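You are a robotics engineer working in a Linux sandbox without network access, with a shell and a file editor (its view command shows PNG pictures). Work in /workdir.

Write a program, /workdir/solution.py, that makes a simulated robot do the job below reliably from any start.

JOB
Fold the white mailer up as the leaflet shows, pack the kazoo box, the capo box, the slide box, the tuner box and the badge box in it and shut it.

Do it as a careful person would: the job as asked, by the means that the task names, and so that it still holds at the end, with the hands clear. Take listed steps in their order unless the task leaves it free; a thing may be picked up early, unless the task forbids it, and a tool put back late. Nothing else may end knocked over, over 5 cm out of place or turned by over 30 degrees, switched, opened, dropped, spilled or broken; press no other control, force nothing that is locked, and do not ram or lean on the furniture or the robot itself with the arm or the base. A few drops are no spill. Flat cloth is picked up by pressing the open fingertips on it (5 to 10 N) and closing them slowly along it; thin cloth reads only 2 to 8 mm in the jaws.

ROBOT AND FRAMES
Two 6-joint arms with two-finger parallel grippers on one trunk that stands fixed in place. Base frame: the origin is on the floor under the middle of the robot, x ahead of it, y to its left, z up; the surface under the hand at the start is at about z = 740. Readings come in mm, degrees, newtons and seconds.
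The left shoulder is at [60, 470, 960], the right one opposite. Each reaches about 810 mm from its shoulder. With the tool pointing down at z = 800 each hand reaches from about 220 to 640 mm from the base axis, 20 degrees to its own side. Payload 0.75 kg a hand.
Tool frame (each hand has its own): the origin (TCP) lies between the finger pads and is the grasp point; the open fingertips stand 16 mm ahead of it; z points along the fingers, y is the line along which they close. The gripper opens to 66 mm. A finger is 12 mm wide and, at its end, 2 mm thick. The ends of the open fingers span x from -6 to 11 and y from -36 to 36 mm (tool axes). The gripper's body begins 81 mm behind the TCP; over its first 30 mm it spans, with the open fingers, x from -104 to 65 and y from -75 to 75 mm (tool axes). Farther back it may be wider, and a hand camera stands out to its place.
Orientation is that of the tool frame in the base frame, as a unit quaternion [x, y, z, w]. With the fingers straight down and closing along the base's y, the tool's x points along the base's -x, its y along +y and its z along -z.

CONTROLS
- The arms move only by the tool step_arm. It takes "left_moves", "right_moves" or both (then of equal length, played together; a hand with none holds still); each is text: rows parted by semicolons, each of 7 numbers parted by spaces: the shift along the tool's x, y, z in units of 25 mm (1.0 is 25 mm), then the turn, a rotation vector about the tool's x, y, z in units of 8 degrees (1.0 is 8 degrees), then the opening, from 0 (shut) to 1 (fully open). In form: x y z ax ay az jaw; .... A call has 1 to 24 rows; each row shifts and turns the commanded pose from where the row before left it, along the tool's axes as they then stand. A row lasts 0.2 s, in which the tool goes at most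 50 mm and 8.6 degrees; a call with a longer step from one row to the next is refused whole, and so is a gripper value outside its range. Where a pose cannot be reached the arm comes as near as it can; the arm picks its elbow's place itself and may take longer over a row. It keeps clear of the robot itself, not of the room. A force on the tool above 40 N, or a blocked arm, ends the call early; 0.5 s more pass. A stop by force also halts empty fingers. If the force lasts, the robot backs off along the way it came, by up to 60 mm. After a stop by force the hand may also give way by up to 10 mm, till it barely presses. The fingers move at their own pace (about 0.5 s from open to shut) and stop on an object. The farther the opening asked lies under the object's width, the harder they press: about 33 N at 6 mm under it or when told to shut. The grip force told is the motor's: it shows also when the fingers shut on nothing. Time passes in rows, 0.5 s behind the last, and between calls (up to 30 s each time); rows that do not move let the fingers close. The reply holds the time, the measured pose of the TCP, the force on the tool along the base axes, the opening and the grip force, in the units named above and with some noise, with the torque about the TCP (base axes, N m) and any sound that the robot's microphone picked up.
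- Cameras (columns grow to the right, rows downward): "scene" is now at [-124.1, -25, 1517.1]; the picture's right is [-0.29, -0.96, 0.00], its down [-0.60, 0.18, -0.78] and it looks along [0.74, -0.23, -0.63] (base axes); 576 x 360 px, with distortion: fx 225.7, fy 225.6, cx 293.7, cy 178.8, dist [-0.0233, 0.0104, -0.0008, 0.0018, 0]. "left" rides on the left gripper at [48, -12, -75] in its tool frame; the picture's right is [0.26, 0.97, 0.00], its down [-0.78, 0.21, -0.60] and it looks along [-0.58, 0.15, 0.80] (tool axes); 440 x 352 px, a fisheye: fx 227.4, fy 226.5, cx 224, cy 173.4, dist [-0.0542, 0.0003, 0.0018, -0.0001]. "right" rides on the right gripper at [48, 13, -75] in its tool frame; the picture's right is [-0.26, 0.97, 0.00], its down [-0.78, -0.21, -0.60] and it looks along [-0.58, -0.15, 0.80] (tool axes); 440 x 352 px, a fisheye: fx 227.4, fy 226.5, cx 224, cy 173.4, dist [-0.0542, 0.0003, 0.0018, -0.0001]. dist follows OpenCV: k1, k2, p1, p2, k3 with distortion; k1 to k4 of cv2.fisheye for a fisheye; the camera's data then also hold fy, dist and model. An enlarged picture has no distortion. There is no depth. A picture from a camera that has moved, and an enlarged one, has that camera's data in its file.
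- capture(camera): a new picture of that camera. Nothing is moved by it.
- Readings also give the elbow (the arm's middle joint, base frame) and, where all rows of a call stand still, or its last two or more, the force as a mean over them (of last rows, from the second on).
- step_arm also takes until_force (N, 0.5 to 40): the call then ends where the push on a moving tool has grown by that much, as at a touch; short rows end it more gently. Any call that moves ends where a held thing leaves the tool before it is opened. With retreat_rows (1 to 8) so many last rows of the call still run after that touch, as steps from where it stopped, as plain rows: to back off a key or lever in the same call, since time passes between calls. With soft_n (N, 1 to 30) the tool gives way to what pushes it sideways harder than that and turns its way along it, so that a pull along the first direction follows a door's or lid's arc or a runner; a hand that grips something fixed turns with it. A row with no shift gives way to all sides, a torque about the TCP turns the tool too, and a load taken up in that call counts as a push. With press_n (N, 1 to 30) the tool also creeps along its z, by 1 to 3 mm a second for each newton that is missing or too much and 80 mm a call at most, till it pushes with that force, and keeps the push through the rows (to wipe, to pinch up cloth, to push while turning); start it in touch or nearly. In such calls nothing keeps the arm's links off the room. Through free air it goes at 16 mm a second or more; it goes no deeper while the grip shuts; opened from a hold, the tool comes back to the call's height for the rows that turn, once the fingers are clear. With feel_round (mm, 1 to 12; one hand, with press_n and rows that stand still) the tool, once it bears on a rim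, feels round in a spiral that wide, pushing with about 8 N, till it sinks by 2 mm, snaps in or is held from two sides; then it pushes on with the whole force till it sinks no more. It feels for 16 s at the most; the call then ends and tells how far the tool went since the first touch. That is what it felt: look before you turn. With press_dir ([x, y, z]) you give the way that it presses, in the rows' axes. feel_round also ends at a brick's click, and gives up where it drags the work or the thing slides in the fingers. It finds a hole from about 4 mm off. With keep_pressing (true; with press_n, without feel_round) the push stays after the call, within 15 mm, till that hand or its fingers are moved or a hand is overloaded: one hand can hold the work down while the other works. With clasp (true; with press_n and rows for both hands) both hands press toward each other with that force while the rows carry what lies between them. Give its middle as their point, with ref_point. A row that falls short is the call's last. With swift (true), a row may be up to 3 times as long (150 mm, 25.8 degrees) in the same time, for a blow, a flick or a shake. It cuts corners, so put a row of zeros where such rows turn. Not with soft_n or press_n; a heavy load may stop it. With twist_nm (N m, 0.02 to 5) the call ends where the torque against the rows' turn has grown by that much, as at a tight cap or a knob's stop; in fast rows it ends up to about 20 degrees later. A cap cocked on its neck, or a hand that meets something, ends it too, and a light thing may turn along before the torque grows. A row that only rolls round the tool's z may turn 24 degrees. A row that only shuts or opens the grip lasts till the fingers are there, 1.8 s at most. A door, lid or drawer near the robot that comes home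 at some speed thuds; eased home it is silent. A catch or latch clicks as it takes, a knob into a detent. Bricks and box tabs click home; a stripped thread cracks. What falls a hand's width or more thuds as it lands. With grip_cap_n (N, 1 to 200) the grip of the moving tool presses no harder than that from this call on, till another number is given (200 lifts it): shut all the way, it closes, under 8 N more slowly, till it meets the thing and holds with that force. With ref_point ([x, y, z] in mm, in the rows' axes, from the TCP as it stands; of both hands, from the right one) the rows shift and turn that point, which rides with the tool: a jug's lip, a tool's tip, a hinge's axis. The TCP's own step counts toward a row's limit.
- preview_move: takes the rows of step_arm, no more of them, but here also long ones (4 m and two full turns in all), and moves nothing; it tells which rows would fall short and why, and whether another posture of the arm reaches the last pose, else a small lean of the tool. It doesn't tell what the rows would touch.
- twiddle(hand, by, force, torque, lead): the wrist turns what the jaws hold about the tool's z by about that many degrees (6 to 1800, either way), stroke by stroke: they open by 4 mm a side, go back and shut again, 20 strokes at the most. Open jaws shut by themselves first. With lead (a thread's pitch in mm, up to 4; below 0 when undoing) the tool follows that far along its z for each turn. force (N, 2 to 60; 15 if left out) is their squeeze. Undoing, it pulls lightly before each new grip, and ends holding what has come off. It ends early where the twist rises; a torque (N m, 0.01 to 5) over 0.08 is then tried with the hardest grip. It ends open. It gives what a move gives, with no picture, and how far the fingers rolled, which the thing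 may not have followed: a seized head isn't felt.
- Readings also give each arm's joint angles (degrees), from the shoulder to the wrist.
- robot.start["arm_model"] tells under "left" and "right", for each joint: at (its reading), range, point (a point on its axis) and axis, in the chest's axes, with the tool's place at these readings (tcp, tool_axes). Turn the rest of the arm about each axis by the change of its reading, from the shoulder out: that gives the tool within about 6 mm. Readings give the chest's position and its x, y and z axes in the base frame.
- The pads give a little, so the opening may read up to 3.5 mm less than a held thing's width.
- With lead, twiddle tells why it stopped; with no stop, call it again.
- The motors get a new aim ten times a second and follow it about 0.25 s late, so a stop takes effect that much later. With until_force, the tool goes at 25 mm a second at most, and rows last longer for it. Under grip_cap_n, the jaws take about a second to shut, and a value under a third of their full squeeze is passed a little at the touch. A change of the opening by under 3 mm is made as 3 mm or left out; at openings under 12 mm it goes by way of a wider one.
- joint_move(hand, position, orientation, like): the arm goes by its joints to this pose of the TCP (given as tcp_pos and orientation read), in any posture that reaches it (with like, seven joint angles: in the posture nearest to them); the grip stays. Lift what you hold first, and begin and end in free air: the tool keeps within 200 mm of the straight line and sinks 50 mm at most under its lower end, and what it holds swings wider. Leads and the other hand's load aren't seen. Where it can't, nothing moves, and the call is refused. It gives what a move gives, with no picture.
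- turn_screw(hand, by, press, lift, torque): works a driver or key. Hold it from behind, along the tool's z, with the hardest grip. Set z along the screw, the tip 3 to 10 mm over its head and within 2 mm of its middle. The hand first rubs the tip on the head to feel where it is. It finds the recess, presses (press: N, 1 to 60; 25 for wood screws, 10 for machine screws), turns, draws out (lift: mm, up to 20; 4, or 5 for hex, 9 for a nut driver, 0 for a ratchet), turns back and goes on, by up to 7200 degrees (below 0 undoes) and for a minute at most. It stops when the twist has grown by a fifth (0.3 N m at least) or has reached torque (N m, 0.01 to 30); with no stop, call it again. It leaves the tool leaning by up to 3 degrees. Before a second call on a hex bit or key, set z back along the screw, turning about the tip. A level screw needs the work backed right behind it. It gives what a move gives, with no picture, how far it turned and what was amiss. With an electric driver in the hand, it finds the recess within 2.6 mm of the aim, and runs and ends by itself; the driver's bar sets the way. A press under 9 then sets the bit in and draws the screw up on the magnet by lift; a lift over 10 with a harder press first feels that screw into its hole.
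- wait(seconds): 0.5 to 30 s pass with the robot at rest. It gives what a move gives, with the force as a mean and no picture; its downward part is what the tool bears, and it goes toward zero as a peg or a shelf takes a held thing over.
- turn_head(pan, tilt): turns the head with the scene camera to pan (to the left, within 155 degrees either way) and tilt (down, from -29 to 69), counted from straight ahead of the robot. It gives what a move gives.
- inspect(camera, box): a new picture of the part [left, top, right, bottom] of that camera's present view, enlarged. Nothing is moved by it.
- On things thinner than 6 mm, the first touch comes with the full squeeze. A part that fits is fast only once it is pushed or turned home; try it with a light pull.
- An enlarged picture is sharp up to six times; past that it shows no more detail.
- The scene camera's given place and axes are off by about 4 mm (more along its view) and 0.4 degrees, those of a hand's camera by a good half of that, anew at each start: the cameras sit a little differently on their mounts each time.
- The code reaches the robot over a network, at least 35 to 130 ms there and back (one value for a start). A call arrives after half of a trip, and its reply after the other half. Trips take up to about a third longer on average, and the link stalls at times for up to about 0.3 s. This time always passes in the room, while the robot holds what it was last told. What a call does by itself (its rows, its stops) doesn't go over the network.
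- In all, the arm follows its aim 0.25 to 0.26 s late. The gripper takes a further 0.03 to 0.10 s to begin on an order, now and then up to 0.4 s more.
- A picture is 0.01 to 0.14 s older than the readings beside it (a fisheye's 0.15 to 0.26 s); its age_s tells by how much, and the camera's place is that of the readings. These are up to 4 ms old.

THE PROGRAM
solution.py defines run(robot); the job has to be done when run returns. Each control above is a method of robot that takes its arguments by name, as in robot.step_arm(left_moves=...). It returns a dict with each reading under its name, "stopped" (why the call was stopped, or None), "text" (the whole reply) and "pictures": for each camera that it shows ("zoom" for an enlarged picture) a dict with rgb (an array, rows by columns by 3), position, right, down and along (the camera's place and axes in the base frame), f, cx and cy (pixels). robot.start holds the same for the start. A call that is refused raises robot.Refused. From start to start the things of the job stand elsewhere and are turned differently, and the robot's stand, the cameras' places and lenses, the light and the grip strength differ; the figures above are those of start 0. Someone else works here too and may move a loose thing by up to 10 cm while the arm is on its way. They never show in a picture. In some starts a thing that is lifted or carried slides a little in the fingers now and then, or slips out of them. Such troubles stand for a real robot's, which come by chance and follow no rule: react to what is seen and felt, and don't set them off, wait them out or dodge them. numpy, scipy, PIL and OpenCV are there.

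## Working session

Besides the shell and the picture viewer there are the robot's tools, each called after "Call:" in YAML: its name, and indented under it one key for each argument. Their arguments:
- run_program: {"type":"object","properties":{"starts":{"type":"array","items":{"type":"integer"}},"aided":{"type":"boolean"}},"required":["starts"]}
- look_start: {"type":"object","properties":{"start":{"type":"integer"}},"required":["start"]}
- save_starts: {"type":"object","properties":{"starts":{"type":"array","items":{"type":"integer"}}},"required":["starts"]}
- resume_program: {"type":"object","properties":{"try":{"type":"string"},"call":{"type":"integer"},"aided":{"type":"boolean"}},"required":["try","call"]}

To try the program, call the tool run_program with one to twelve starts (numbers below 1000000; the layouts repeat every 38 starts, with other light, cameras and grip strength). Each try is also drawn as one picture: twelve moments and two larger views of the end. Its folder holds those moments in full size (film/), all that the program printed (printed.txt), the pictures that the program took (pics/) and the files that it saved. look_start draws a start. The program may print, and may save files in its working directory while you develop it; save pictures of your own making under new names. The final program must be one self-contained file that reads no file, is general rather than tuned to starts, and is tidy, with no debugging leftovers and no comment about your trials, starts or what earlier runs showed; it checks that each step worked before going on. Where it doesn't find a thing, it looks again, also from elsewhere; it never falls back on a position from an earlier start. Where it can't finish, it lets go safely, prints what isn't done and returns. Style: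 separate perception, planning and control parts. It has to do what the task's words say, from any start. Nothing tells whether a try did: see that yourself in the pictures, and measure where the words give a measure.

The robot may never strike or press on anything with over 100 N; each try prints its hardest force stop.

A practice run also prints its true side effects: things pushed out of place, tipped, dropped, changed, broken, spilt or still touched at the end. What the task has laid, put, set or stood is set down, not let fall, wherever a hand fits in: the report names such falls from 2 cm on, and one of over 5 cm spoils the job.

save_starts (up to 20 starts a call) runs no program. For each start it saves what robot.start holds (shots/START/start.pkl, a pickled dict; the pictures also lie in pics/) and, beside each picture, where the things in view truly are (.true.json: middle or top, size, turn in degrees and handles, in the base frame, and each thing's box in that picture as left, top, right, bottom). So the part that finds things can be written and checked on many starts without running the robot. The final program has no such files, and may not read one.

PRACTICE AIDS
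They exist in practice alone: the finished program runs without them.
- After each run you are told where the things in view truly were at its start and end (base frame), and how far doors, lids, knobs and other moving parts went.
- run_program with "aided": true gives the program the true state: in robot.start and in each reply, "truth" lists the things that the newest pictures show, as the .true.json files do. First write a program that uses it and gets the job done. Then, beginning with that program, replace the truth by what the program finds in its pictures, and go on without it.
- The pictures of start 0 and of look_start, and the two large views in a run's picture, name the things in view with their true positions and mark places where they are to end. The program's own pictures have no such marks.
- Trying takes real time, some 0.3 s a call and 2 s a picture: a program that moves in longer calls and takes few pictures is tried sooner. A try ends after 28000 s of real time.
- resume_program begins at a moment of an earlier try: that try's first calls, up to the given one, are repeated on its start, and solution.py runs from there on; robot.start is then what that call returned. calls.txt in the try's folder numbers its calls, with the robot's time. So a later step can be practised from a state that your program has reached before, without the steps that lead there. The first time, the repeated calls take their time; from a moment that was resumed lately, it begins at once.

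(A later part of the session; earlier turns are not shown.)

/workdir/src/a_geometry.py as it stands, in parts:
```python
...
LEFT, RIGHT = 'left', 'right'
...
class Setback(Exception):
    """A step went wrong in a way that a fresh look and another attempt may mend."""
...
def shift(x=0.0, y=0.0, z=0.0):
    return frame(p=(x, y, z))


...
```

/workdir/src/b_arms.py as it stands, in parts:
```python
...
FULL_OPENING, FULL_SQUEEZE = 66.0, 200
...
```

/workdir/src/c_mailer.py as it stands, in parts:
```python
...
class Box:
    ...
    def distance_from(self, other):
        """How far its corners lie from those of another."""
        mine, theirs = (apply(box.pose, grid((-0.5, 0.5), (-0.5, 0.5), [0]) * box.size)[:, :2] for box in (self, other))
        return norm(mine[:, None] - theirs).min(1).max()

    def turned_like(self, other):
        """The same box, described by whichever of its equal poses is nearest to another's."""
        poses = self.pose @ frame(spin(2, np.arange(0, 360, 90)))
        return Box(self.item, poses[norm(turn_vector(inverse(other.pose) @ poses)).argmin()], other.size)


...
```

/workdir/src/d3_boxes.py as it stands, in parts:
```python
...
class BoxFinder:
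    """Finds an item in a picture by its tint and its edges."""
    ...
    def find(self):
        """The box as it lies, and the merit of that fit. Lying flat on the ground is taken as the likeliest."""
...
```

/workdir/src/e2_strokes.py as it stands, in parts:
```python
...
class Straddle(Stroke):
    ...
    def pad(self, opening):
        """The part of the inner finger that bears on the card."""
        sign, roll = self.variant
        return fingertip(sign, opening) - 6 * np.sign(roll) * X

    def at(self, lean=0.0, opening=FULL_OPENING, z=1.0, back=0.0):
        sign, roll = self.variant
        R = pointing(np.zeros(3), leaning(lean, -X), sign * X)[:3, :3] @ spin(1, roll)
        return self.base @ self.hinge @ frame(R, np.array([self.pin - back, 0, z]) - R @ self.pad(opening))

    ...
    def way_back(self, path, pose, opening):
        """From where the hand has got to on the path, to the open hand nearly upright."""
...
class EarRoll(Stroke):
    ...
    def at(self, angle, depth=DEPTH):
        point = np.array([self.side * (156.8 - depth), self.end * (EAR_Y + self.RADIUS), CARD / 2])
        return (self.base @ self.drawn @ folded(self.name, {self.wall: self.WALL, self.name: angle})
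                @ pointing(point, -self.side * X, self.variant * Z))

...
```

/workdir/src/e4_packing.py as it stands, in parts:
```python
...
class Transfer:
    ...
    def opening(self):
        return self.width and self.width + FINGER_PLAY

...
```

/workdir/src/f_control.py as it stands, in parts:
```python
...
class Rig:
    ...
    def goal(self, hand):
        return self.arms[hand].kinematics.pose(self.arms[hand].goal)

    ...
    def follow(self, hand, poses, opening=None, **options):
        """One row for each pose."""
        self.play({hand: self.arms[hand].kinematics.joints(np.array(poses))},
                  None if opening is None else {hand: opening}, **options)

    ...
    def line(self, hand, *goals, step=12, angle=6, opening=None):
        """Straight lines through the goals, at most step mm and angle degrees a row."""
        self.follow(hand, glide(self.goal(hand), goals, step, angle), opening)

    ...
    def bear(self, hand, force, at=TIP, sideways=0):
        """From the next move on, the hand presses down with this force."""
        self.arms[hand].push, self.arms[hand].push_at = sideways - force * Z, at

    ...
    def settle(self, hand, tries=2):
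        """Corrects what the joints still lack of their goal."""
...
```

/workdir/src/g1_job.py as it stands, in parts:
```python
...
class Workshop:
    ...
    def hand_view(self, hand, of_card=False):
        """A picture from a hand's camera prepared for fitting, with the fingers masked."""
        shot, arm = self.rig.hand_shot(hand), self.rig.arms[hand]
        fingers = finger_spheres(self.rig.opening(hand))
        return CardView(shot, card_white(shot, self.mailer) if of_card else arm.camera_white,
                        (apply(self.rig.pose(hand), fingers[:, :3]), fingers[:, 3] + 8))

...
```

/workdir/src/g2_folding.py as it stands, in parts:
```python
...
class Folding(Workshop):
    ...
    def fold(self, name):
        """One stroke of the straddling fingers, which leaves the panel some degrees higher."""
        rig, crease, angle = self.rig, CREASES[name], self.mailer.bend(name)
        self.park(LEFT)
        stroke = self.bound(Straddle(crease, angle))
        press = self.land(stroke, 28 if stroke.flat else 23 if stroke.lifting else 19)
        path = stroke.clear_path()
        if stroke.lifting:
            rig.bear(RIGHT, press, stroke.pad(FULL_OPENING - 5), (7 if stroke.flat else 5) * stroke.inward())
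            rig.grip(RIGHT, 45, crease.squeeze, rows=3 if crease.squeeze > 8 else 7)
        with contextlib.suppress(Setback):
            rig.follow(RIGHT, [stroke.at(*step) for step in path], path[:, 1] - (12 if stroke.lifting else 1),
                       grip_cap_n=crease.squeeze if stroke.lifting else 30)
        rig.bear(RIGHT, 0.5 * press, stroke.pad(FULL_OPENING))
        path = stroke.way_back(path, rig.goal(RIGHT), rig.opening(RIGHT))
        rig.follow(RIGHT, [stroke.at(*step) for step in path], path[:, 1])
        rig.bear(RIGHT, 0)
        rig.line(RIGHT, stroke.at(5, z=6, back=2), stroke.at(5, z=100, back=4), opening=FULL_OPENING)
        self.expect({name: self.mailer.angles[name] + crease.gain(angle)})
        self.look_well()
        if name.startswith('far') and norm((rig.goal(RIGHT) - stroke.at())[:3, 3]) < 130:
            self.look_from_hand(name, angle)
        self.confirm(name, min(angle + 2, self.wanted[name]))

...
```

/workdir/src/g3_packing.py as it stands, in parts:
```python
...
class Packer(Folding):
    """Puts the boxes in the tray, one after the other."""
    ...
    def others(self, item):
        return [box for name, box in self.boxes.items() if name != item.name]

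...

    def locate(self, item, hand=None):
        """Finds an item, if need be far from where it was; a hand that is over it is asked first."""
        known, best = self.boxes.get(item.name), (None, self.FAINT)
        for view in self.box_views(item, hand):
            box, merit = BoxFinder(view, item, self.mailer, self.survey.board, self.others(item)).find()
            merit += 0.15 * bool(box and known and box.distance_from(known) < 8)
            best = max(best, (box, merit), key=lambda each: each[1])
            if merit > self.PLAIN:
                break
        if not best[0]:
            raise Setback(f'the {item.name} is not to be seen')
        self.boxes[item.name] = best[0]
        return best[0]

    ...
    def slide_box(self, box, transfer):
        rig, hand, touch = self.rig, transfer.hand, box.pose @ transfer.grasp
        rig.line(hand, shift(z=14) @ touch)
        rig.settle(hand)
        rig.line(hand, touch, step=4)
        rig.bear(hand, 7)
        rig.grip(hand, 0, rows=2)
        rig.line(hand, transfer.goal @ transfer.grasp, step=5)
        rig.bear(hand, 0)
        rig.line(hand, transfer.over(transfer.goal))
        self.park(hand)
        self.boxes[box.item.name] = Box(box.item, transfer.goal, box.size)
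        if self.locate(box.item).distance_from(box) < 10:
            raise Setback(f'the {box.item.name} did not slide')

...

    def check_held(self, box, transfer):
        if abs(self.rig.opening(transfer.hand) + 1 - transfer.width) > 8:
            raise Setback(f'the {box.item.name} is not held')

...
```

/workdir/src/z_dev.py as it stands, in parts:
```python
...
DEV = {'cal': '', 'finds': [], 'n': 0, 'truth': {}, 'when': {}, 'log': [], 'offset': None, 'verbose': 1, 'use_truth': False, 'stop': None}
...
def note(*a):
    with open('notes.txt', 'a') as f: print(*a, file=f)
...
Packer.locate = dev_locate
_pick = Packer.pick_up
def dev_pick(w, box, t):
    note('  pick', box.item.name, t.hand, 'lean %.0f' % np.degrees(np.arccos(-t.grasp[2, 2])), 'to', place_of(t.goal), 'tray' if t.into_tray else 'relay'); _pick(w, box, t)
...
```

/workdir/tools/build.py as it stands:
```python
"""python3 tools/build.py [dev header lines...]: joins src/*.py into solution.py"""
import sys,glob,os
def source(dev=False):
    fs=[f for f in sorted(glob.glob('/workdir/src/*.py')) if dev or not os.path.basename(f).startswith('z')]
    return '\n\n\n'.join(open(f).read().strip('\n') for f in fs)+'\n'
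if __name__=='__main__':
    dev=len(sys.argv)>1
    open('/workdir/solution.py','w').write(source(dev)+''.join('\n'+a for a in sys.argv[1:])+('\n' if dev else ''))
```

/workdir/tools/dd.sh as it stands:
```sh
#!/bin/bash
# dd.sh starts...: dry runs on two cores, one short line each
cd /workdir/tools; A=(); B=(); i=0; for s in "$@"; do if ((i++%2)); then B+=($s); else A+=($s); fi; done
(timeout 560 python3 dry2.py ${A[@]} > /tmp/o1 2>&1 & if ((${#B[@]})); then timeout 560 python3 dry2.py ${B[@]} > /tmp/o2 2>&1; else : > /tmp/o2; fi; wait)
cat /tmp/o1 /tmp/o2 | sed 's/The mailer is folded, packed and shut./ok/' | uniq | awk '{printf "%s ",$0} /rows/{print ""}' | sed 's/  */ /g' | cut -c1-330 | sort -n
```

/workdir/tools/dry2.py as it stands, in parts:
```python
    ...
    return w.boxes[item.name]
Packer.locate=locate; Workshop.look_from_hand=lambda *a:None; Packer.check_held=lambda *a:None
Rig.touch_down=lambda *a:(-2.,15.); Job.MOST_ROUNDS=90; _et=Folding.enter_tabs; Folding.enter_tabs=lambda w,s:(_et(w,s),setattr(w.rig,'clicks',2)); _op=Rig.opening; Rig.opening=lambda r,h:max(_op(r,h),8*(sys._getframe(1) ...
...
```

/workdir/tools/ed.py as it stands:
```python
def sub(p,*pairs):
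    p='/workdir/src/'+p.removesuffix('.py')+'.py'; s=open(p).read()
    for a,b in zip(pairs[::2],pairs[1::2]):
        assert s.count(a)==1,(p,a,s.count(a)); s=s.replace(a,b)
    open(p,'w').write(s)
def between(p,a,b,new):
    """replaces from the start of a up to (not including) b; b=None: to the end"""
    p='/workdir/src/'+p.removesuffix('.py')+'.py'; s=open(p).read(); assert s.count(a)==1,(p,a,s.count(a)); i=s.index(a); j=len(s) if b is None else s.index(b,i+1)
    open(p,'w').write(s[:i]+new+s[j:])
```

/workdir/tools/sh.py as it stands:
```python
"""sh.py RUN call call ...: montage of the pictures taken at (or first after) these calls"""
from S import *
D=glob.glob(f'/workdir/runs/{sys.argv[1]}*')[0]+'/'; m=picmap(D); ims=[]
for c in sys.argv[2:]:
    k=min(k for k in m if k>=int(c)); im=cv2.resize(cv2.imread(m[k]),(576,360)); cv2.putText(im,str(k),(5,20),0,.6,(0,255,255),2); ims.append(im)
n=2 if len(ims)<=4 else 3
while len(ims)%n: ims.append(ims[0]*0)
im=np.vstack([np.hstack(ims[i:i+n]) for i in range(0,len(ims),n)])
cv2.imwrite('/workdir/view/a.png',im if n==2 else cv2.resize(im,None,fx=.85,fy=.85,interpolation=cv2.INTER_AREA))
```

View /workdir/view/a.png

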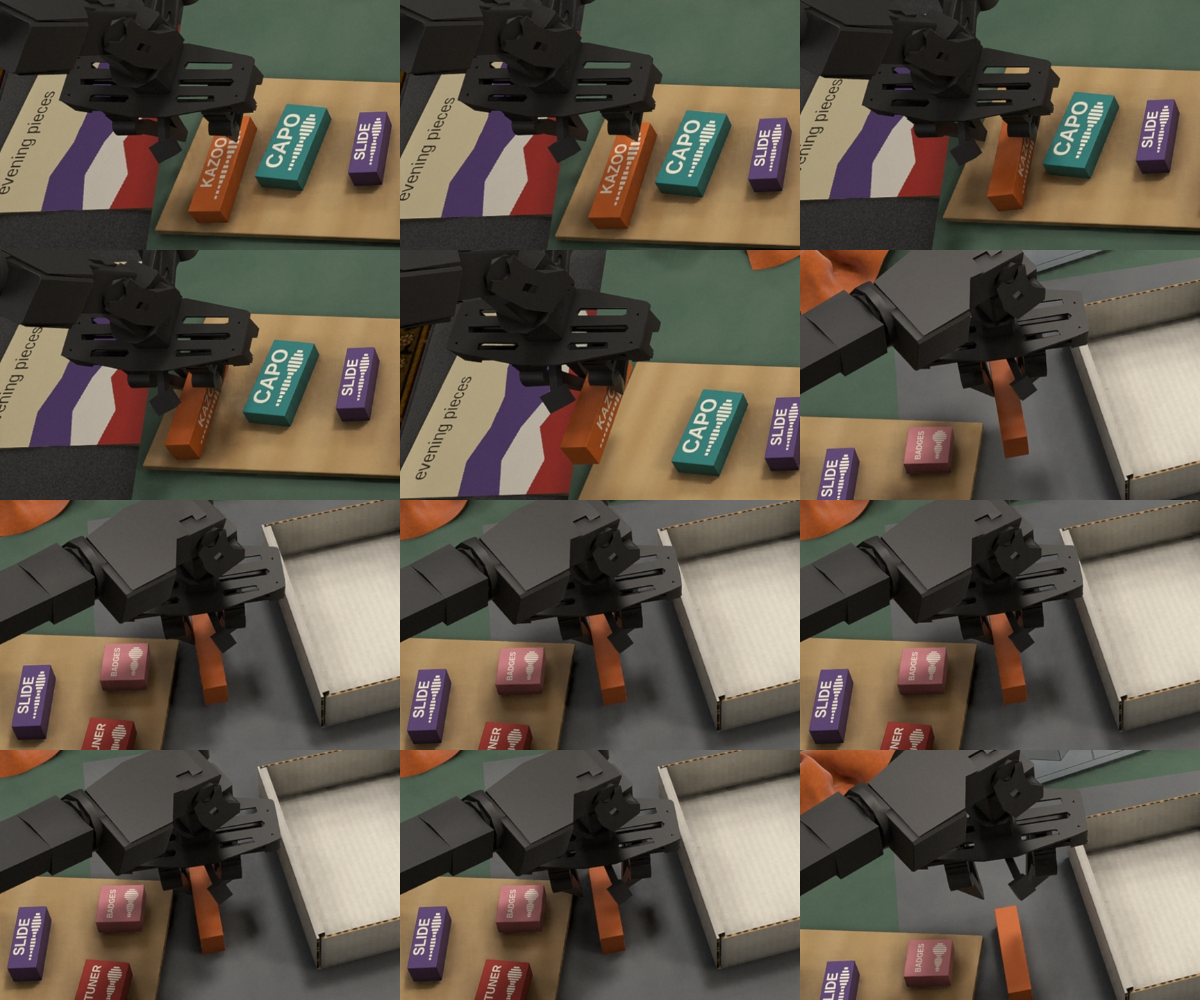

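```bash
cd /workdir/tools; export OMP_NUM_THREADS=1 PYTHONPATH=$PYTHONPATH:.; cat ../src/d3_boxes.py; cat > /tmp/e.py <<'E'
from ed import *
sub('g2_folding',"""        rig.bear(RIGHT, 0.5 * press, stroke.pad(FULL_OPENING))
        path = stroke.way_back(path, rig.goal(RIGHT), rig.opening(RIGHT))
        rig.follow(RIGHT, [stroke.at(*step) for step in path], path[:, 1])
        rig.bear(RIGHT, 0)
""","""        for push in (0.5 * press, 2, 0):
            with contextlib.suppress(Setback):
                rig.bear(RIGHT, push, stroke.pad(FULL_OPENING))
                back = stroke.way_back(path, rig.goal(RIGHT), rig.opening(RIGHT))
                rig.follow(RIGHT, [stroke.at(*step) for step in back], back[:, 1])
                break
        rig.bear(RIGHT, 0)
""")
sub('g3_packing',"""    def locate(self, item, hand=None):
""","""    def find(self, item, view):
        return BoxFinder(view, item, self.mailer, self.survey.board, self.others(item)).find()

    def locate(self, item, hand=None):
""","""BoxFinder(view, item, self.mailer, self.survey.board, self.others(item)).find()
            merit""","""self.find(item, view)
            merit""",
"""        rig.line(hand, shift(z=14) @ touch)
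        rig.settle(hand)
""","""        rig.line(hand, shift(z=14) @ touch)
        rig.settle(hand)
        self.check_unmoved(box, hand)
""",
"""        rig.settle(hand)
        rig.line(hand, grasp, step=6)
""","""        rig.settle(hand)
        self.check_unmoved(box, hand)
        rig.line(hand, grasp, step=6)
""",
"""    def check_held(self""","""    def check_unmoved(self, box, hand):
        \"\"\"A last look from right above a box.\"\"\"
        seen, merit = self.find(box.item, self.hand_view(hand))
        if merit > self.PLAIN and seen.distance_from(box) > 9:
            raise Setback(f'the {box.item.name} has been moved')

    def check_held(self""")
sub('z_dev',"_pick = Packer.pick_up\n","""_unmoved = Packer.check_unmoved
def dev_unmoved(w, box, hand):
    DEV['finds'] = []
    try: _unmoved(w, box, hand)
    finally:
        f = DEV['finds'][0]; note('  low', f['call'], '%.2f' % f['merit'], f['box'] and ('%.1f' % f['box'].distance_from(box), (f['box'].pose - box.pose)[:3, 3]))
Packer.check_unmoved = dev_unmoved
_pick = Packer.pick_up
""")
E
python3 /tmp/e.py; sed -i 's/Packer.check_held=lambda \*a:None/Packer.check_held=Packer.check_unmoved=lambda *a:None/' dry2.py; cd ..; python3 tools/build.py "resumed('103_start10',807)" "only(4)"
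```

```text
# ======================================================================================================
# Perception: the boxes
# ======================================================================================================
# A tint is a range of colours, given by a line through pairs of log(red / green) and log(green / blue).

SURROUNDINGS = {'felt, grey and wood': ((-0.21, 0.15), (0, 0), (0.15, 0.25), (0.3, 0.8)),
                'shaded card': ((0, 0), (0.12, 0.08)), 'blue cloth': ((-0.2, -0.25), (-0.7, -0.6))}
CUBE_EDGES = np.array([np.roll([0, a, b], axis) for axis in range(3) for a in (-1, 1) for b in (-1, 1)], float)


def tint_mask(shot, white, tint):
    """How surely each pixel is nearer to one tint than to all others, from 0 to 1."""
    chroma = -np.diff(np.log(cv2.GaussianBlur(shot.rgb, (0, 0), 0.7) / white + 0.03), axis=2)

    def distance(*tints):
        pieces = [(first, np.subtract(last, first)) for line in tints for first, last in zip(line, line[1:])]
        return np.min([norm(chroma - first - np.clip((chroma - first) @ along / (along @ along), 0, 1)[..., None] * along)
                       for first, along in pieces], 0)

    others = [*SURROUNDINGS.values(), *(item.tint for item in ITEMS if item.tint != tint)]
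    return np.clip(0.5 + (distance(*others) - distance(tint)) / 0.12, 0, 1).astype(np.float32)


def panels_before(shot, mailer, point):
    """The pixels in which the mailer's panels would hide things near a point."""
    mask = np.zeros(shot.rgb.shape[:2], np.uint8)
    for panel, pose in zip(PANELS.values(), panel_frames(mailer)):
        if np.prod(apply(inverse(pose), [point, shot.pose[:3, 3]])[:, 2]) < 0:
            corners = shot.project(apply(pose, np.c_[panel.outline, np.full(len(panel.outline), CARD / 2)]))
            cv2.fillPoly(mask, [np.clip(corners, -1e4, 1e4).astype(np.int32)], 1)
    return cv2.dilate(mask, np.ones((7, 7)))


class BoxFinder:
    """Finds an item in a picture by its tint and its edges."""

    def __init__(self, view, item, mailer, board, others):
        self.shot, self.item, self.mailer, self.board, self.others = view.shot, item, mailer, board, others
        mask = tint_mask(view.shot, view.white, item.tint)
        self.patches = cv2.morphologyEx((mask > 0.5).astype(np.uint8), cv2.MORPH_OPEN, np.ones((3, 3)))
        self.free = np.maximum(view.looks[..., 3], self.patches)
        self.solid = cv2.morphologyEx(mask, cv2.MORPH_CLOSE, np.ones((11, 11)))
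        self.tones = np.log(cv2.GaussianBlur(view.shot.rgb, (0, 0), 0.7) + 25)
        self.eye, self.layers = view.shot.pose[:3, 3], {}

    def floors(self, point):
        """The heights on which a box near a point may rest: the ground there, and the tops of other boxes."""
        cell = tuple(np.clip(map_cells(point), 0, np.array(self.board.shape) - 1).astype(int))
        in_tray = label_at(LABELS, apply(inverse(self.mailer.pose), point)) == 0
        tops = [other.skin()[:, 2].max() for other in self.others if norm((other.skin() - point)[:, :2]).min() < 25]
        return [TABLE + (CARD if in_tray else BOARD_HEIGHT * self.board[cell])] + sorted(tops)[-1:]

    def seeds(self):
        """Points at half a box's height behind the largest patches of the tint."""
        _, _, stats, centres = cv2.connectedComponentsWithStats(cv2.morphologyEx(self.patches, cv2.MORPH_CLOSE, np.ones((7, 7))))
        points = grid(span(100, 1000, 4), span(-900, 700, 4), [TABLE + 16])
        pixels, seeds = self.shot.project(points), []
        for label in 1 + np.argsort(-stats[1:, cv2.CC_STAT_AREA])[:4]:
            point = points[norm(pixels - centres[label]).argmin()]
            if 250 < stats[label, cv2.CC_STAT_AREA] * (norm(point - self.eye) / self.shot.picture['f']) ** 2 < 9000:
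                seeds.append(point)
        return seeds

    def poses(self, rows, size, floor):
        """Poses of the box's middle for rows of x, y, yaw and two tilts, with its lowest corner on the floor."""
        R = spin(2, rows[:, 2]) @ spin(0, rows[:, 3]) @ spin(1, rows[:, 4])
        return frame(R, np.c_[rows[:, :2], floor + np.abs(R[:, 2]) @ size / 2])

    def agreement(self, poses, size, free, slack):
        """For each pose: how well its edges agree with the picture, from 0 to 1, and the share that is in view."""
        points = (CUBE_EDGES[:, None] / 2 + (1 - np.abs(CUBE_EDGES))[:, None] * span(-0.42, 0.42, 0.14)[:, None]) * size
        faces = (apply(inverse(poses), self.eye)[:, None] * CUBE_EDGES > size / 2).sum(-1)[..., None]
        pixels = self.shot.project(apply(poses, points.reshape(-1, 3))).reshape(len(poses), 12, -1, 2)
        chords = (pixels[:, :, -1] - pixels[:, :, 0])[:, :, None]
        normals = unit(chords[..., ::-1] * [1, -1])
        normals = normals * np.sign(((pixels - pixels.mean((1, 2), keepdims=True)) * normals).sum(-1, keepdims=True))
        if slack not in self.layers:
            self.layers[slack] = cv2.GaussianBlur(self.solid, (0, 0), 0.7 + slack / 2)
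        inside, outside = (sample(self.layers[slack], pixels + reach * normals) for reach in (-2.8 - slack, 2 + slack))
        contrast = saturated(norm(sample(self.tones, pixels + normals) - sample(self.tones, pixels - normals)), 0.25)
        crisp = 0.4 * (slack < 2)
        values = np.where(faces == 1, (1 - crisp) * (inside - outside) + crisp * contrast, np.minimum(contrast + 0.4, 1))
        weights = norm(chords) * ((faces == 1) + crisp * (faces == 2)) * np.ones(pixels.shape[2])
        known = weights * sample(free, pixels) * self.shot.holds(pixels) / weights.sum((1, 2), keepdims=True)
        return (values * known).sum((1, 2)), known.sum((1, 2))

    def fit(self, seed, size, floor, tilts):
        """The best pose near a seed, and its merit."""
        free = self.free * (1 - panels_before(self.shot, self.mailer, seed))
        scale = self.shot.picture['f'] / norm(seed - self.eye)
        middle = seed + (self.eye - seed) * (floor + size[2] / 2 - seed[2]) / (self.eye - seed)[2]
        rows = grid(span(-14, 14, 7), span(-14, 14, 7), span(0, 165, 15), tilts, tilts) + np.r_[middle[:2], 0, 0, 0]
        for step in (4, 2, 1, 0.5, 0.5):
            slack = int(step * scale)
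            merits = in_batches(lambda some: self.agreement(self.poses(some, size, floor), size, free, slack)[0], rows)
            changes = grid(*[(-1, 0, 1)] * 3, *[np.sign(tilts)] * 2) * [step, step, 1.8 * step, 2.5 * step, 2.5 * step]
            rows = (rows[np.argsort(-merits)[:6], None] + changes).reshape(-1, 5)
        poses = self.poses(rows, size, floor)
        merits, shares = self.agreement(poses, size, free, 0)
        best = merits.argmax()
        return poses[best] @ shift(z=-size[2] / 2), merits[best] / (0.7 * shares[best] + 0.3)

    def find(self):
        """The box as it lies, and the merit of that fit. Lying flat on the ground is taken as the likeliest."""
        flat, found = np.array(self.item.size, float), [(None, 0.0)]
        sides = [size for size in (flat[[0, 2, 1]], flat[[1, 2, 0]]) if size[2] < 47]
        for seed in self.seeds():
            ground, *tops = self.floors(seed)
            ways = ([(flat, ground, (0,), 0)] + [(size, ground, (0,), 0.05) for size in sides]
                    + [(flat, top, (0,), 0.05) for top in tops] + [(flat, ground, (-24, 0, 24), 0.13 - 0.05 * len(tops))])
            for size, floor, tilts, oddness in ways:
                if max(merit for _, merit in found) < 0.9 - oddness:
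                    pose, merit = self.fit(seed, size, floor, tilts)
                    found.append((Box(self.item, pose, size), merit - oddness))
        return max(found, key=lambda each: each[1])
```

Call:
resume_program:
  try: "103_start10"
  call: 807
  aided: true

```text
start 10: the program ran to its end; ended at 1540 s after 93 calls; force stops 0; side effects: none; picture: runs/105_start10/film.png
truly, at the start (base frame, mm): white mailer middle [410.0, -231.0, 741.0], turned -160.0 degrees; kazoo box middle [421.0, 288.0, 760.0], turned -11.0 degrees; white mailer inside top [410.0, -233.0, 743.0], turned -160.0 degrees; capo box middle [402.0, 217.0, 759.0], turned -18.0 degrees; slide box middle [384.0, 147.0, 761.0], turned -9.0 degrees; tuner box middle [322.0, 83.0, 760.0], turned -17.0 degrees; badge box middle [408.0, 61.0, 758.0], turned -10.0 degrees; order board middle [391.0, 174.0, 744.0], turned -14.0 degrees; white mailer front wall middle [369.0, -120.0, 741.0], turned to -0.0 degrees (shut 90.0, open 0.0); white mailer wall top middle [359.0, -92.0, 741.0], turned to -0.0 degrees (shut 90.0, open 0.0); white mailer inner wall middle [348.0, -65.0, 741.0], turned to -0.0 degrees (shut 90.0, open 0.0); white mailer right front ear middle [244.0, -167.0, 741.0], turned to -0.0 degrees (shut 90.0, open 0.0); white mailer right side middle [285.0, -278.0, 741.0], turned to 0.0 degrees (shut 90.0, open 0.0); white mailer left front ear middle [494.0, -75.0, 741.0], turned to -0.0 degrees (shut 90.0, open 0.0); white mailer left side middle [535.0, -185.0, 741.0], turned to 0.0 degrees (shut 90.0, open 0.0); white mailer back wall middle [451.0, -342.0, 741.0], turned to -0.0 degrees (shut 90.0, open 0.0)
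truly, at the end (base frame, mm): white mailer middle [432.0, -194.0, 741.0], turned -175.0 degrees; kazoo box middle [497.0, -195.0, 754.0], turned 95.0 degrees; white mailer inside top [432.0, -196.0, 743.0], turned -175.0 degrees; capo box middle [325.0, -18.0, 750.0], turned -29.0 degrees; slide box middle [384.0, 147.0, 761.0], turned -9.0 degrees; tuner box middle [322.0, 83.0, 760.0], turned -17.0 degrees; badge box middle [408.0, 61.0, 758.0], turned -10.0 degrees; white mailer lid flap middle [455.0, -478.0, 873.0], turned to 70.4 degrees (shut 90.0, open 0.0); white mailer right lid wing middle [349.0, -408.0, 830.0], turned to 96.2 degrees (shut 90.0, open 0.0); white mailer lid middle [449.0, -407.0, 810.0], turned to -0.9 degrees (shut 90.0, open 0.0); white mailer left lid wing middle [550.0, -392.0, 830.0], turned to 89.7 degrees (shut 90.0, open 0.0); white mailer right back ear middle [362.0, -289.0, 769.0], turned to 87.7 degrees (shut 90.0, open 0.0); white mailer back wall middle [441.0, -308.0, 755.0], turned to 29.8 degrees (shut 90.0, open 0.0); white mailer right side middle [325.0, -202.0, 768.0], turned to 88.8 degrees (shut 90.0, open 0.0); white mailer left back ear middle [516.0, -276.0, 769.0], turned to 88.7 degrees (shut 90.0, open 0.0)
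truly, parts that move: white mailer front wall turns from 90 (shut) to 0 (open) degrees: -0 at the start, -0 to 89.5 on the way, 89.5 at the end; white mailer wall top turns from 90 (shut) to 0 (open) degrees: -0 at the start, -0 to 80.3 on the way, 80.3 at the end; white mailer inner wall turns from 90 (shut) to 0 (open) degrees: -0 at the start, -0 to 98.8 on the way, 98.8 at the end; white mailer right front ear turns from 90 (shut) to 0 (open) degrees: -0 at the start, -0 to 89.6 on the way, 89.6 at the end; white mailer right side turns from 90 (shut) to 0 (open) degrees: 0 at the start, 0 to 88.8 on the way, 88.8 at the end; white mailer left front ear turns from 90 (shut) to 0 (open) degrees: -0 at the start, -0 to -0 on the way, -0 at the end; white mailer left side turns from 90 (shut) to 0 (open) degrees: 0 at the start, 0 to 88.7 on the way, 88.7 at the end; white mailer back wall turns from 90 (shut) to 0 (open) degrees: -0 at the start, -0 to 30 on the way, 29.8 at the end
Setback: the kazoo box has been moved.
Stopping: too many attempts. Not done: packing, lid.
```

```bash
cd /workdir; cut -c1-170 runs/105_start10/notes.txt | grep -v "^  box.*box  "; cd tools; export OMP_NUM_THREADS=1 PYTHONPATH=$PYTHONPATH:.; python3 sh.py 105_start10 $(grep "^  low" ../runs/105_start10/notes.txt | awk '{print $2-807}')
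```

```text
resumed 103_start10 807
pack_next @807 t=1400
  box 814 kazoo box left [408. 283. 169. 749.] 0.76 err 9.0 [8.4 2.7 0. ]
  pick kazoo box left lean 12 to [415. -25.   0.] relay
  low 818 0.67 ('28.7', array([-27.1,  -7.6,   0. ]))
SETBACK the kazoo box has been moved
let_go @818 t=1412
  look 822 (417,-200,184.5) FW=90 wt=80 iw=99 bw=30 fl=70 nw=89 nwg=96 nfe=90 nbe=88 fw=89 fwg=90 ffe=90 fbe=89 
pack_next @823 t=1420
  box 830 kazoo box left [376. 272. 169. 749.] 0.74 err 6.6 [-5.7 -2.7  0. ]
  pick kazoo box left lean 12 to [390. -25.   0.] relay
  low 834 0.83 ('5.0', array([3.5, 2.8, 0. ]))
pack_next @844 t=1449
  box 854 kazoo box right [392. -19.   0. 740.] 0.89 err 5.1 [-1.6  4.8  0. ]
  pick kazoo box right lean 12 to [ 486.2 -198.8   94.6] tray
  low 858 0.88 ('5.3', array([ 1. , -5.2,  0. ]))
  look 865 (417,-200,184.3)  
  look 875 (422,-199,184.5)  
pack_next @877 t=1504
  box 884 capo box left [389. 211. 161. 749.] 0.87 err 3.8 [-2.7 -1.1  0. ]
  pick capo box left lean 0 to [315. -25. 150.] relay
  low 888 0.88 ('2.9', array([1.2, 1.9, 0. ]))
let_go @898 t=1534
end 900 cpu 13
```

```bash
cd /workdir/tools; export OMP_NUM_THREADS=1 PYTHONPATH=$PYTHONPATH:.; cat > /tmp/e.py <<'E'
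from ed import *
between('g3_packing',"    def check_unmoved","    def check_held",'''    def last_look(self, box, hand):
        """The box as it is seen from right above it, where it has to be still."""
        seen, merit = self.find(box.item, self.hand_view(hand))
        if merit > (self.PLAIN + self.FAINT) / 2 and seen.distance_from(box) > 11:
            raise Setback(f'the {box.item.name} has been moved')
        return seen.turned_like(box) if merit > self.PLAIN and abs((seen.pose - box.pose)[2, 3]) < 3 else box

''')
sub('g3_packing',"""        self.check_unmoved(box, hand)
        rig.line(hand, touch""","""        self.last_look(box, hand)
        rig.line(hand, touch""",
"""        self.check_unmoved(box, hand)
        rig.line(hand, grasp, step=6)
""","""        grasp = self.last_look(box, hand).pose @ transfer.grasp
        rig.line(hand, shift(z=22) @ grasp, grasp, step=6)
""")
sub('z_dev',"_unmoved = Packer.check_unmoved","_unmoved = Packer.last_look","try: _unmoved(w","try: return _unmoved(w","Packer.check_unmoved = dev","Packer.last_look = dev")
E
python3 /tmp/e.py; sed -i 's/Packer.check_held=Packer.check_unmoved=lambda \*a:None/Packer.check_held=lambda *a:None; Packer.last_look=lambda w,b,h:b/' dry2.py; ./dd.sh 16 17; cd ..; python3 tools/build.py "watch_turn()"
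```

```text
16 ok l45 r12 l0 r0 l35 r0 r24 l24 r0 rows 5303 calls 513 16s 
17 ok r24 l0 r0 l0 r0 l0 r12 l0 r0 rows 5324 calls 517 16s 
```

Call:
run_program:
  starts: [16,17,19,20,22,23]
  aided: true

```text
start 16: the program ran to its end; ended at 1780 s after 1062 calls; force stops 1, the hardest at 43 N; side effects: none; picture: runs/106_start16/film.png
truly, at the start (base frame, mm): white mailer middle [435.0, -309.0, 741.0], turned 170.0 degrees; kazoo box middle [506.0, 289.0, 760.0], turned -5.0 degrees; white mailer inside top [435.0, -310.0, 743.0], turned 170.0 degrees; capo box middle [497.0, 217.0, 759.0], turned -12.0 degrees; slide box middle [487.0, 144.0, 761.0], turned -3.0 degrees; tuner box middle [434.0, 74.0, 760.0], turned -11.0 degrees; badge box middle [521.0, 62.0, 758.0], turned -4.0 degrees; white mailer right front ear middle [324.0, -170.0, 741.0], turned to -0.0 degrees (shut 90.0, open 0.0); white mailer front wall middle [455.0, -192.0, 741.0], turned to -0.0 degrees (shut 90.0, open 0.0); white mailer right side middle [304.0, -286.0, 741.0], turned to -0.0 degrees (shut 90.0, open 0.0); white mailer wall top middle [460.0, -162.0, 741.0], turned to -0.0 degrees (shut 90.0, open 0.0); white mailer inner wall middle [465.0, -134.0, 741.0], turned to -0.0 degrees (shut 90.0, open 0.0); white mailer right back ear middle [284.0, -402.0, 741.0], turned to 0.0 degrees (shut 90.0, open 0.0); white mailer back wall middle [415.0, -425.0, 741.0], turned to -0.0 degrees (shut 90.0, open 0.0); white mailer left front ear middle [586.0, -215.0, 741.0], turned to -0.0 degrees (shut 90.0, open 0.0); white mailer left side middle [567.0, -331.0, 741.0], turned to 0.0 degrees (shut 90.0, open 0.0)
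truly, at the end (base frame, mm): white mailer middle [463.0, -171.0, 741.0], turned -176.0 degrees; kazoo box middle [526.0, -171.0, 754.0], turned 94.0 degrees; capo box middle [471.0, -201.0, 753.0], turned 94.0 degrees; slide box middle [406.0, -218.0, 755.0], turned -84.0 degrees; tuner box middle [399.0, -142.0, 754.0], turned -86.0 degrees; badge box middle [464.0, -130.0, 752.0], turned -176.0 degrees; white mailer right back ear middle [392.0, -264.0, 768.0], turned to 89.4 degrees (shut 90.0, open 0.0); white mailer back wall middle [469.0, -263.0, 768.0], turned to 87.5 degrees (shut 90.0, open 0.0)
truly, parts that move: white mailer right front ear turns from 90 (shut) to 0 (open) degrees: -0 at the start, -13.8 to 130.7 on the way, 89.6 at the end; white mailer front wall turns from 90 (shut) to 0 (open) degrees: -0 at the start, -0.2 to 90.6 on the way, 89.5 at the end; white mailer right side turns from 90 (shut) to 0 (open) degrees: -0 at the start, -0 to 141.3 on the way, 89.5 at the end; white mailer wall top turns from 90 (shut) to 0 (open) degrees: -0 at the start, -0.1 to 97.3 on the way, 81.1 at the end; white mailer inner wall turns from 90 (shut) to 0 (open) degrees: -0 at the start, -0 to 108.9 on the way, 98 at the end; white mailer right back ear turns from 90 (shut) to 0 (open) degrees: 0 at the start, -13.9 to 132.4 on the way, 89.4 at the end; white mailer back wall turns from 90 (shut) to 0 (open) degrees: -0 at the start, -0.9 to 90.5 on the way, 87.5 at the end; white mailer left front ear turns from 90 (shut) to 0 (open) degrees: -0 at the start, -21 to 120.9 on the way, 89.6 at the end
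STOP call 322 stopped in row 11 (right hand): the force on the tool passed its limit at 43 N (the readings are from after th
Setback: the far wing stands at -0 degrees only.
The mailer is folded, packed and shut.

start 17: the program ran to its end; ended at 1743 s after 1054 calls; force stops 0; side effects: none; picture: runs/106_start17/film.png
truly, at the start (base frame, mm): white mailer middle [433.0, -227.0, 741.0], turned 177.0 degrees; kazoo box middle [451.0, 56.0, 760.0], turned -161.0 degrees; white mailer inside top [433.0, -229.0, 743.0], turned 177.0 degrees; capo box middle [430.0, 126.0, 759.0], turned -168.0 degrees; slide box middle [409.0, 196.0, 761.0], turned -159.0 degrees; tuner box middle [430.0, 282.0, 760.0], turned -167.0 degrees; badge box middle [345.0, 257.0, 758.0], turned -160.0 degrees; white mailer front wall middle [439.0, -109.0, 741.0], turned to -0.0 degrees (shut 90.0, open 0.0); white mailer wall top middle [441.0, -79.0, 741.0], turned to -0.0 degrees (shut 90.0, open 0.0); white mailer right front ear middle [306.0, -102.0, 741.0], turned to -0.0 degrees (shut 90.0, open 0.0); white mailer inner wall middle [442.0, -50.0, 741.0], turned to -0.0 degrees (shut 90.0, open 0.0); order board middle [417.0, 169.0, 744.0], turned -164.0 degrees; white mailer right side middle [300.0, -220.0, 741.0], turned to 0.0 degrees (shut 90.0, open 0.0); white mailer left front ear middle [572.0, -117.0, 741.0], turned to -0.0 degrees (shut 90.0, open 0.0); white mailer left side middle [566.0, -234.0, 741.0], turned to 0.0 degrees (shut 90.0, open 0.0); white mailer back wall middle [426.0, -345.0, 741.0], turned to -0.0 degrees (shut 90.0, open 0.0)
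truly, at the end (base frame, mm): white mailer middle [426.0, -196.0, 741.0], turned -178.0 degrees; white mailer inside top [426.0, -197.0, 743.0], turned -178.0 degrees; badge box middle [428.0, -157.0, 752.0], turned 2.0 degrees; white mailer back wall middle [430.0, -287.0, 768.0], turned to 90.3 degrees (shut 90.0, open 0.0); white mailer right lid wing middle [324.0, -201.0, 770.0], turned to 89.7 degrees (shut 90.0, open 0.0)
truly, parts that move: white mailer front wall turns from 90 (shut) to 0 (open) degrees: -0 at the start, -0 to 90.7 on the way, 89.5 at the end; white mailer wall top turns from 90 (shut) to 0 (open) degrees: -0 at the start, -0.1 to 96.5 on the way, 80.3 at the end; white mailer right front ear turns from 90 (shut) to 0 (open) degrees: -0 at the start, -23.5 to 129.2 on the way, 89.6 at the end; white mailer inner wall turns from 90 (shut) to 0 (open) degrees: -0 at the start, -0 to 109.9 on the way, 98.8 at the end; white mailer right side turns from 90 (shut) to 0 (open) degrees: 0 at the start, 0 to 147.3 on the way, 89.4 at the end; white mailer left front ear turns from 90 (shut) to 0 (open) degrees: -0 at the start, -19.3 to 126.4 on the way, 89.6 at the end; white mailer left side turns from 90 (shut) to 0 (open) degrees: 0 at the start, 0 to 144.7 on the way, 89.4 at the end; white mailer back wall turns from 90 (shut) to 0 (open) degrees: -0 at the start, -0.9 to 90.5 on the way, 90.3 at the end
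The mailer is folded, packed and shut.

start 19: the program ran to its end; ended at 1576 s after 947 calls; force stops 1, the hardest at 47 N; side effects: none; picture: runs/106_start19/film.png
truly, at the start (base frame, mm): white mailer middle [424.0, -354.0, 741.0], turned 161.0 degrees; kazoo box middle [557.0, 14.0, 760.0], turned -84.0 degrees; white mailer inside top [423.0, -356.0, 743.0], turned 161.0 degrees; capo box middle [484.0, 9.0, 759.0], turned -91.0 degrees; slide box middle [411.0, 5.0, 761.0], turned -82.0 degrees; tuner box middle [331.0, 44.0, 760.0], turned -90.0 degrees; badge box middle [337.0, -43.0, 758.0], turned -83.0 degrees; white mailer right side middle [297.0, -311.0, 741.0], turned to 0.0 degrees (shut 90.0, open 0.0); white mailer right back ear middle [260.0, -423.0, 741.0], turned to 0.0 degrees (shut 90.0, open 0.0); white mailer back wall middle [386.0, -466.0, 741.0], turned to -0.0 degrees (shut 90.0, open 0.0); white mailer right front ear middle [335.0, -200.0, 741.0], turned to -0.0 degrees (shut 90.0, open 0.0); white mailer front wall middle [461.0, -242.0, 741.0], turned to -0.0 degrees (shut 90.0, open 0.0); white mailer wall top middle [471.0, -213.0, 741.0], turned to -0.0 degrees (shut 90.0, open 0.0); white mailer inner wall middle [480.0, -186.0, 741.0], turned to -0.0 degrees (shut 90.0, open 0.0); white mailer left side middle [550.0, -396.0, 741.0], turned to 0.0 degrees (shut 90.0, open 0.0); white mailer right lid wing middle [232.0, -537.0, 741.0], turned to 0.0 degrees (shut 90.0, open 0.0)
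truly, at the end (base frame, mm): white mailer middle [412.0, -203.0, 741.0], turned -175.0 degrees; kazoo box middle [476.0, -200.0, 754.0], turned 96.0 degrees; white mailer inside top [412.0, -205.0, 743.0], turned -175.0 degrees; capo box middle [420.0, -236.0, 753.0], turned -85.0 degrees; slide box middle [355.0, -248.0, 755.0], turned 95.0 degrees; tuner box middle [349.0, -176.0, 754.0], turned 5.0 degrees; badge box middle [414.0, -163.0, 752.0], turned 95.0 degrees; white mailer right back ear middle [343.0, -298.0, 768.0], turned to 89.8 degrees (shut 90.0, open 0.0); white mailer back wall middle [420.0, -294.0, 768.0], turned to 90.3 degrees (shut 90.0, open 0.0); white mailer right lid wing middle [310.0, -214.0, 771.0], turned to 89.2 degrees (shut 90.0, open 0.0); white mailer right side middle [306.0, -213.0, 768.0], turned to 89.4 degrees (shut 90.0, open 0.0); white mailer lid middle [412.0, -208.0, 791.0], turned to 91.7 degrees (shut 90.0, open 0.0)
truly, parts that move: white mailer right side turns from 90 (shut) to 0 (open) degrees: 0 at the start, 0 to 149.5 on the way, 89.4 at the end; white mailer right back ear turns from 90 (shut) to 0 (open) degrees: 0 at the start, -28.3 to 133.4 on the way, 89.8 at the end; white mailer back wall turns from 90 (shut) to 0 (open) degrees: -0 at the start, -1.2 to 90.5 on the way, 90.3 at the end; white mailer right front ear turns from 90 (shut) to 0 (open) degrees: -0 at the start, -28.2 to 134.7 on the way, 89.6 at the end; white mailer front wall turns from 90 (shut) to 0 (open) degrees: -0 at the start, -0 to 90.7 on the way, 89.5 at the end; white mailer wall top turns from 90 (shut) to 0 (open) degrees: -0 at the start, -0.1 to 97.3 on the way, 81.1 at the end; white mailer inner wall turns from 90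 (shut) to 0 (open) degrees: -0 at the start, -0 to 109.8 on the way, 98.1 at the end; white mailer left side turns from 90 (shut) to 0 (open) degrees: 0 at the start, 0 to 145.4 on the way, 89.4 at the end
STOP call 129 stopped in row 2 (right hand): the force on the tool passed its limit at 47 N (the readings are from after the
The mailer is folded, packed and shut.

start 20: the program ran to its end; ended at 1742 s after 1036 calls; force stops 0; side effects: none; picture: runs/106_start20/film.png
truly, at the start (base frame, mm): white mailer middle [409.0, -177.0, 741.0], turned -168.0 degrees; kazoo box middle [555.0, 220.0, 760.0], turned -89.0 degrees; white mailer inside top [409.0, -179.0, 743.0], turned -168.0 degrees; capo box middle [483.0, 223.0, 759.0], turned -96.0 degrees; slide box middle [410.0, 225.0, 761.0], turned -87.0 degrees; tuner box middle [334.0, 271.0, 760.0], turned -95.0 degrees; badge box middle [331.0, 183.0, 758.0], turned -88.0 degrees; white mailer front wall middle [384.0, -61.0, 741.0], turned to -0.0 degrees (shut 90.0, open 0.0); white mailer wall top middle [378.0, -32.0, 741.0], turned to -0.0 degrees (shut 90.0, open 0.0); white mailer inner wall middle [372.0, -3.0, 741.0], turned to -0.0 degrees (shut 90.0, open 0.0); white mailer right front ear middle [254.0, -90.0, 741.0], turned to -0.0 degrees (shut 90.0, open 0.0); order board middle [438.0, 224.0, 744.0], turned -92.0 degrees; white mailer right side middle [278.0, -205.0, 741.0], turned to 0.0 degrees (shut 90.0, open 0.0); white mailer left front ear middle [514.0, -34.0, 741.0], turned to -0.0 degrees (shut 90.0, open 0.0); white mailer left side middle [539.0, -149.0, 741.0], turned to 0.0 degrees (shut 90.0, open 0.0); white mailer back wall middle [433.0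, -293.0, 741.0], turned to -0.0 degrees (shut 90.0, open 0.0)
truly, at the end (base frame, mm): badge box middle [450.0, -143.0, 752.0], turned 93.0 degrees; white mailer back wall middle [453.0, -275.0, 768.0], turned to 90.3 degrees (shut 90.0, open 0.0)
truly, parts that move: white mailer front wall turns from 90 (shut) to 0 (open) degrees: -0 at the start, -0 to 91.5 on the way, 89.5 at the end; white mailer wall top turns from 90 (shut) to 0 (open) degrees: -0 at the start, -0.1 to 97.4 on the way, 80.7 at the end; white mailer inner wall turns from 90 (shut) to 0 (open) degrees: -0 at the start, -0.1 to 109.6 on the way, 98.4 at the end; white mailer right front ear turns from 90 (shut) to 0 (open) degrees: -0 at the start, -26.5 to 131.1 on the way, 89.6 at the end; white mailer right side turns from 90 (shut) to 0 (open) degrees: 0 at the start, 0 to 148.3 on the way, 89.4 at the end; white mailer left front ear turns from 90 (shut) to 0 (open) degrees: -0 at the start, -34.3 to 143.6 on the way, 89.6 at the end; white mailer left side turns from 90 (shut) to 0 (open) degrees: 0 at the start, 0 to 149.5 on the way, 89.4 at the end; white mailer back wall turns from 90 (shut) to 0 (open) degrees: -0 at the start, -0.7 to 90.5 on the way, 90.3 at the end
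Setback: the slide box has been moved.
The mailer is folded, packed and shut.

start 22: the program ran to its end; ended at 1765 s after 1039 calls; force stops 2, the hardest at 43 N; side effects: none; picture: runs/106_start22/film.png
truly, at the start (base frame, mm): white mailer middle [406.0, -166.0, 741.0], turned 179.0 degrees; kazoo box middle [381.0, 344.0, 760.0], turned 26.0 degrees; white mailer inside top [406.0, -168.0, 743.0], turned 179.0 degrees; capo box middle [409.0, 277.0, 759.0], turned 19.0 degrees; slide box middle [437.0, 209.0, 761.0], turned 28.0 degrees; tuner box middle [426.0, 121.0, 760.0], turned 20.0 degrees; badge box middle [508.0, 155.0, 758.0], turned 27.0 degrees; order board middle [427.0, 235.0, 744.0], turned 23.0 degrees; white mailer right front ear middle [275.0, -47.0, 741.0], turned to -0.0 degrees (shut 90.0, open 0.0); white mailer front wall middle [408.0, -48.0, 741.0], turned to -0.0 degrees (shut 90.0, open 0.0); white mailer right side middle [273.0, -164.0, 741.0], turned to 0.0 degrees (shut 90.0, open 0.0); white mailer wall top middle [408.0, -18.0, 741.0], turned to -0.0 degrees (shut 90.0, open 0.0); white mailer inner wall middle [408.0, 12.0, 741.0], turned to -0.0 degrees (shut 90.0, open 0.0); orange cloth middle [707.0, 294.0, 757.0], its own corners [[682.0, 391.0, 741.0], [716.0, 318.0, 741.0], [794.0, 206.0, 741.0], [621.0, 285.0, 741.0]], 29% lying open; white mailer right back ear middle [272.0, -282.0, 741.0], turned to 0.0 degrees (shut 90.0, open 0.0); white mailer left front ear middle [541.0, -50.0, 741.0], turned to -0.0 degrees (shut 90.0, open 0.0)
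truly, at the end (base frame, mm): white mailer inside top [422.0, -219.0, 743.0], turned -172.0 degrees; badge box middle [420.0, -177.0, 752.0], turned 97.0 degrees; white mailer back wall middle [434.0, -308.0, 768.0], turned to 90.2 degrees (shut 90.0, open 0.0); white mailer right lid wing middle [320.0, -233.0, 770.0], turned to 88.0 degrees (shut 90.0, open 0.0); white mailer right side middle [316.0, -232.0, 768.0], turned to 89.5 degrees (shut 90.0, open 0.0); white mailer lid middle [422.0, -222.0, 791.0], turned to 92.0 degrees (shut 90.0, open 0.0)
truly, parts that move: white mailer right front ear turns from 90 (shut) to 0 (open) degrees: -0 at the start, -23.9 to 126.8 on the way, 89.6 at the end; white mailer front wall turns from 90 (shut) to 0 (open) degrees: -0 at the start, -0 to 90.7 on the way, 89.5 at the end; white mailer right side turns from 90 (shut) to 0 (open) degrees: 0 at the start, 0 to 147.8 on the way, 89.5 at the end; white mailer wall top turns from 90 (shut) to 0 (open) degrees: -0 at the start, -0.1 to 96.8 on the way, 80.3 at the end; white mailer inner wall turns from 90 (shut) to 0 (open) degrees: -0 at the start, -0 to 109.9 on the way, 98.8 at the end; white mailer right back ear turns from 90 (shut) to 0 (open) degrees: 0 at the start, -24.1 to 127.3 on the way, 89.7 at the end; white mailer left front ear turns from 90 (shut) to 0 (open) degrees: -0 at the start, -18.4 to 127.4 on the way, 89.6 at the end; white mailer back wall turns from 90 (shut) to 0 (open) degrees: -0 at the start, -0.8 to 90.5 on the way, 90.2 at the end
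STOP call 164 stopped in row 2 (right hand): the force on the tool passed its limit at 40 N (the readings are from after the
STOP call 250 stopped in row 2 (right hand): the force on the tool passed its limit at 43 N (the readings are from after the
Setback: the near wing stands at -0 degrees only.
The mailer is folded, packed and shut.

start 23: the program ran to its end; ended at 1714 s after 1023 calls; force stops 2, the hardest at 40 N; side effects: none; picture: runs/106_start23/film.png
truly, at the start (base frame, mm): white mailer middle [380.0, -294.0, 741.0], turned -161.0 degrees; kazoo box middle [343.0, 259.0, 760.0], turned 2.0 degrees; white mailer inside top [380.0, -295.0, 743.0], turned -161.0 degrees; capo box middle [342.0, 186.0, 759.0], turned -5.0 degrees; slide box middle [341.0, 113.0, 761.0], turned 4.0 degrees; tuner box middle [296.0, 37.0, 760.0], turned -4.0 degrees; badge box middle [384.0, 35.0, 758.0], turned 3.0 degrees; order board middle [342.0, 141.0, 744.0], turned -1.0 degrees; white mailer wall top middle [332.0, -154.0, 741.0], turned to -0.0 degrees (shut 90.0, open 0.0); white mailer front wall middle [341.0, -182.0, 741.0], turned to -0.0 degrees (shut 90.0, open 0.0); white mailer inner wall middle [322.0, -126.0, 741.0], turned to -0.0 degrees (shut 90.0, open 0.0); white mailer right front ear middle [216.0, -226.0, 741.0], turned to -0.0 degrees (shut 90.0, open 0.0); white mailer left front ear middle [467.0, -139.0, 741.0], turned to -0.0 degrees (shut 90.0, open 0.0); white mailer right side middle [254.0, -337.0, 741.0], turned to 0.0 degrees (shut 90.0, open 0.0); white mailer left side middle [506.0, -250.0, 741.0], turned to 0.0 degrees (shut 90.0, open 0.0); white mailer back wall middle [418.0, -405.0, 741.0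], turned to -0.0 degrees (shut 90.0, open 0.0)
truly, at the end (base frame, mm): white mailer middle [437.0, -193.0, 741.0], turned -178.0 degrees; kazoo box middle [503.0, -195.0, 754.0], turned -87.0 degrees; white mailer inside top [437.0, -195.0, 743.0], turned -178.0 degrees; slide box middle [377.0, -235.0, 755.0], turned -86.0 degrees; tuner box middle [377.0, -160.0, 754.0], turned 2.0 degrees; badge box middle [438.0, -155.0, 752.0], turned 2.0 degrees; white mailer back wall middle [441.0, -285.0, 768.0], turned to 90.3 degrees (shut 90.0, open 0.0); white mailer right lid wing middle [335.0, -200.0, 771.0], turned to 90.7 degrees (shut 90.0, open 0.0); white mailer right side middle [330.0, -198.0, 768.0], turned to 89.4 degrees (shut 90.0, open 0.0)
truly, parts that move: white mailer wall top turns from 90 (shut) to 0 (open) degrees: -0 at the start, -0.1 to 97.3 on the way, 81 at the end; white mailer front wall turns from 90 (shut) to 0 (open) degrees: -0 at the start, -0 to 90.7 on the way, 89.5 at the end; white mailer inner wall turns from 90 (shut) to 0 (open) degrees: -0 at the start, -0.1 to 109.8 on the way, 98.2 at the end; white mailer right front ear turns from 90 (shut) to 0 (open) degrees: -0 at the start, -29 to 130.6 on the way, 89.6 at the end; white mailer left front ear turns from 90 (shut) to 0 (open) degrees: -0 at the start, -33.4 to 136.1 on the way, 89.6 at the end; white mailer right side turns from 90 (shut) to 0 (open) degrees: 0 at the start, 0 to 149.7 on the way, 89.4 at the end; white mailer left side turns from 90 (shut) to 0 (open) degrees: 0 at the start, 0 to 147.7 on the way, 89.4 at the end; white mailer back wall turns from 90 (shut) to 0 (open) degrees: -0 at the start, -1.1 to 90.5 on the way, 90.3 at the end
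STOP call 278 stopped in row 5 (right hand): the force on the tool passed its limit at 40 N (the readings are from after the
Setback: the near wall stands at 53 degrees only.
STOP call 314 stopped in row 12 (right hand): the force on the tool passed its limit at 40 N (the readings are from after th
Setback: the near front ear stands at 1 degrees only.
The mailer is folded, packed and shut.
```

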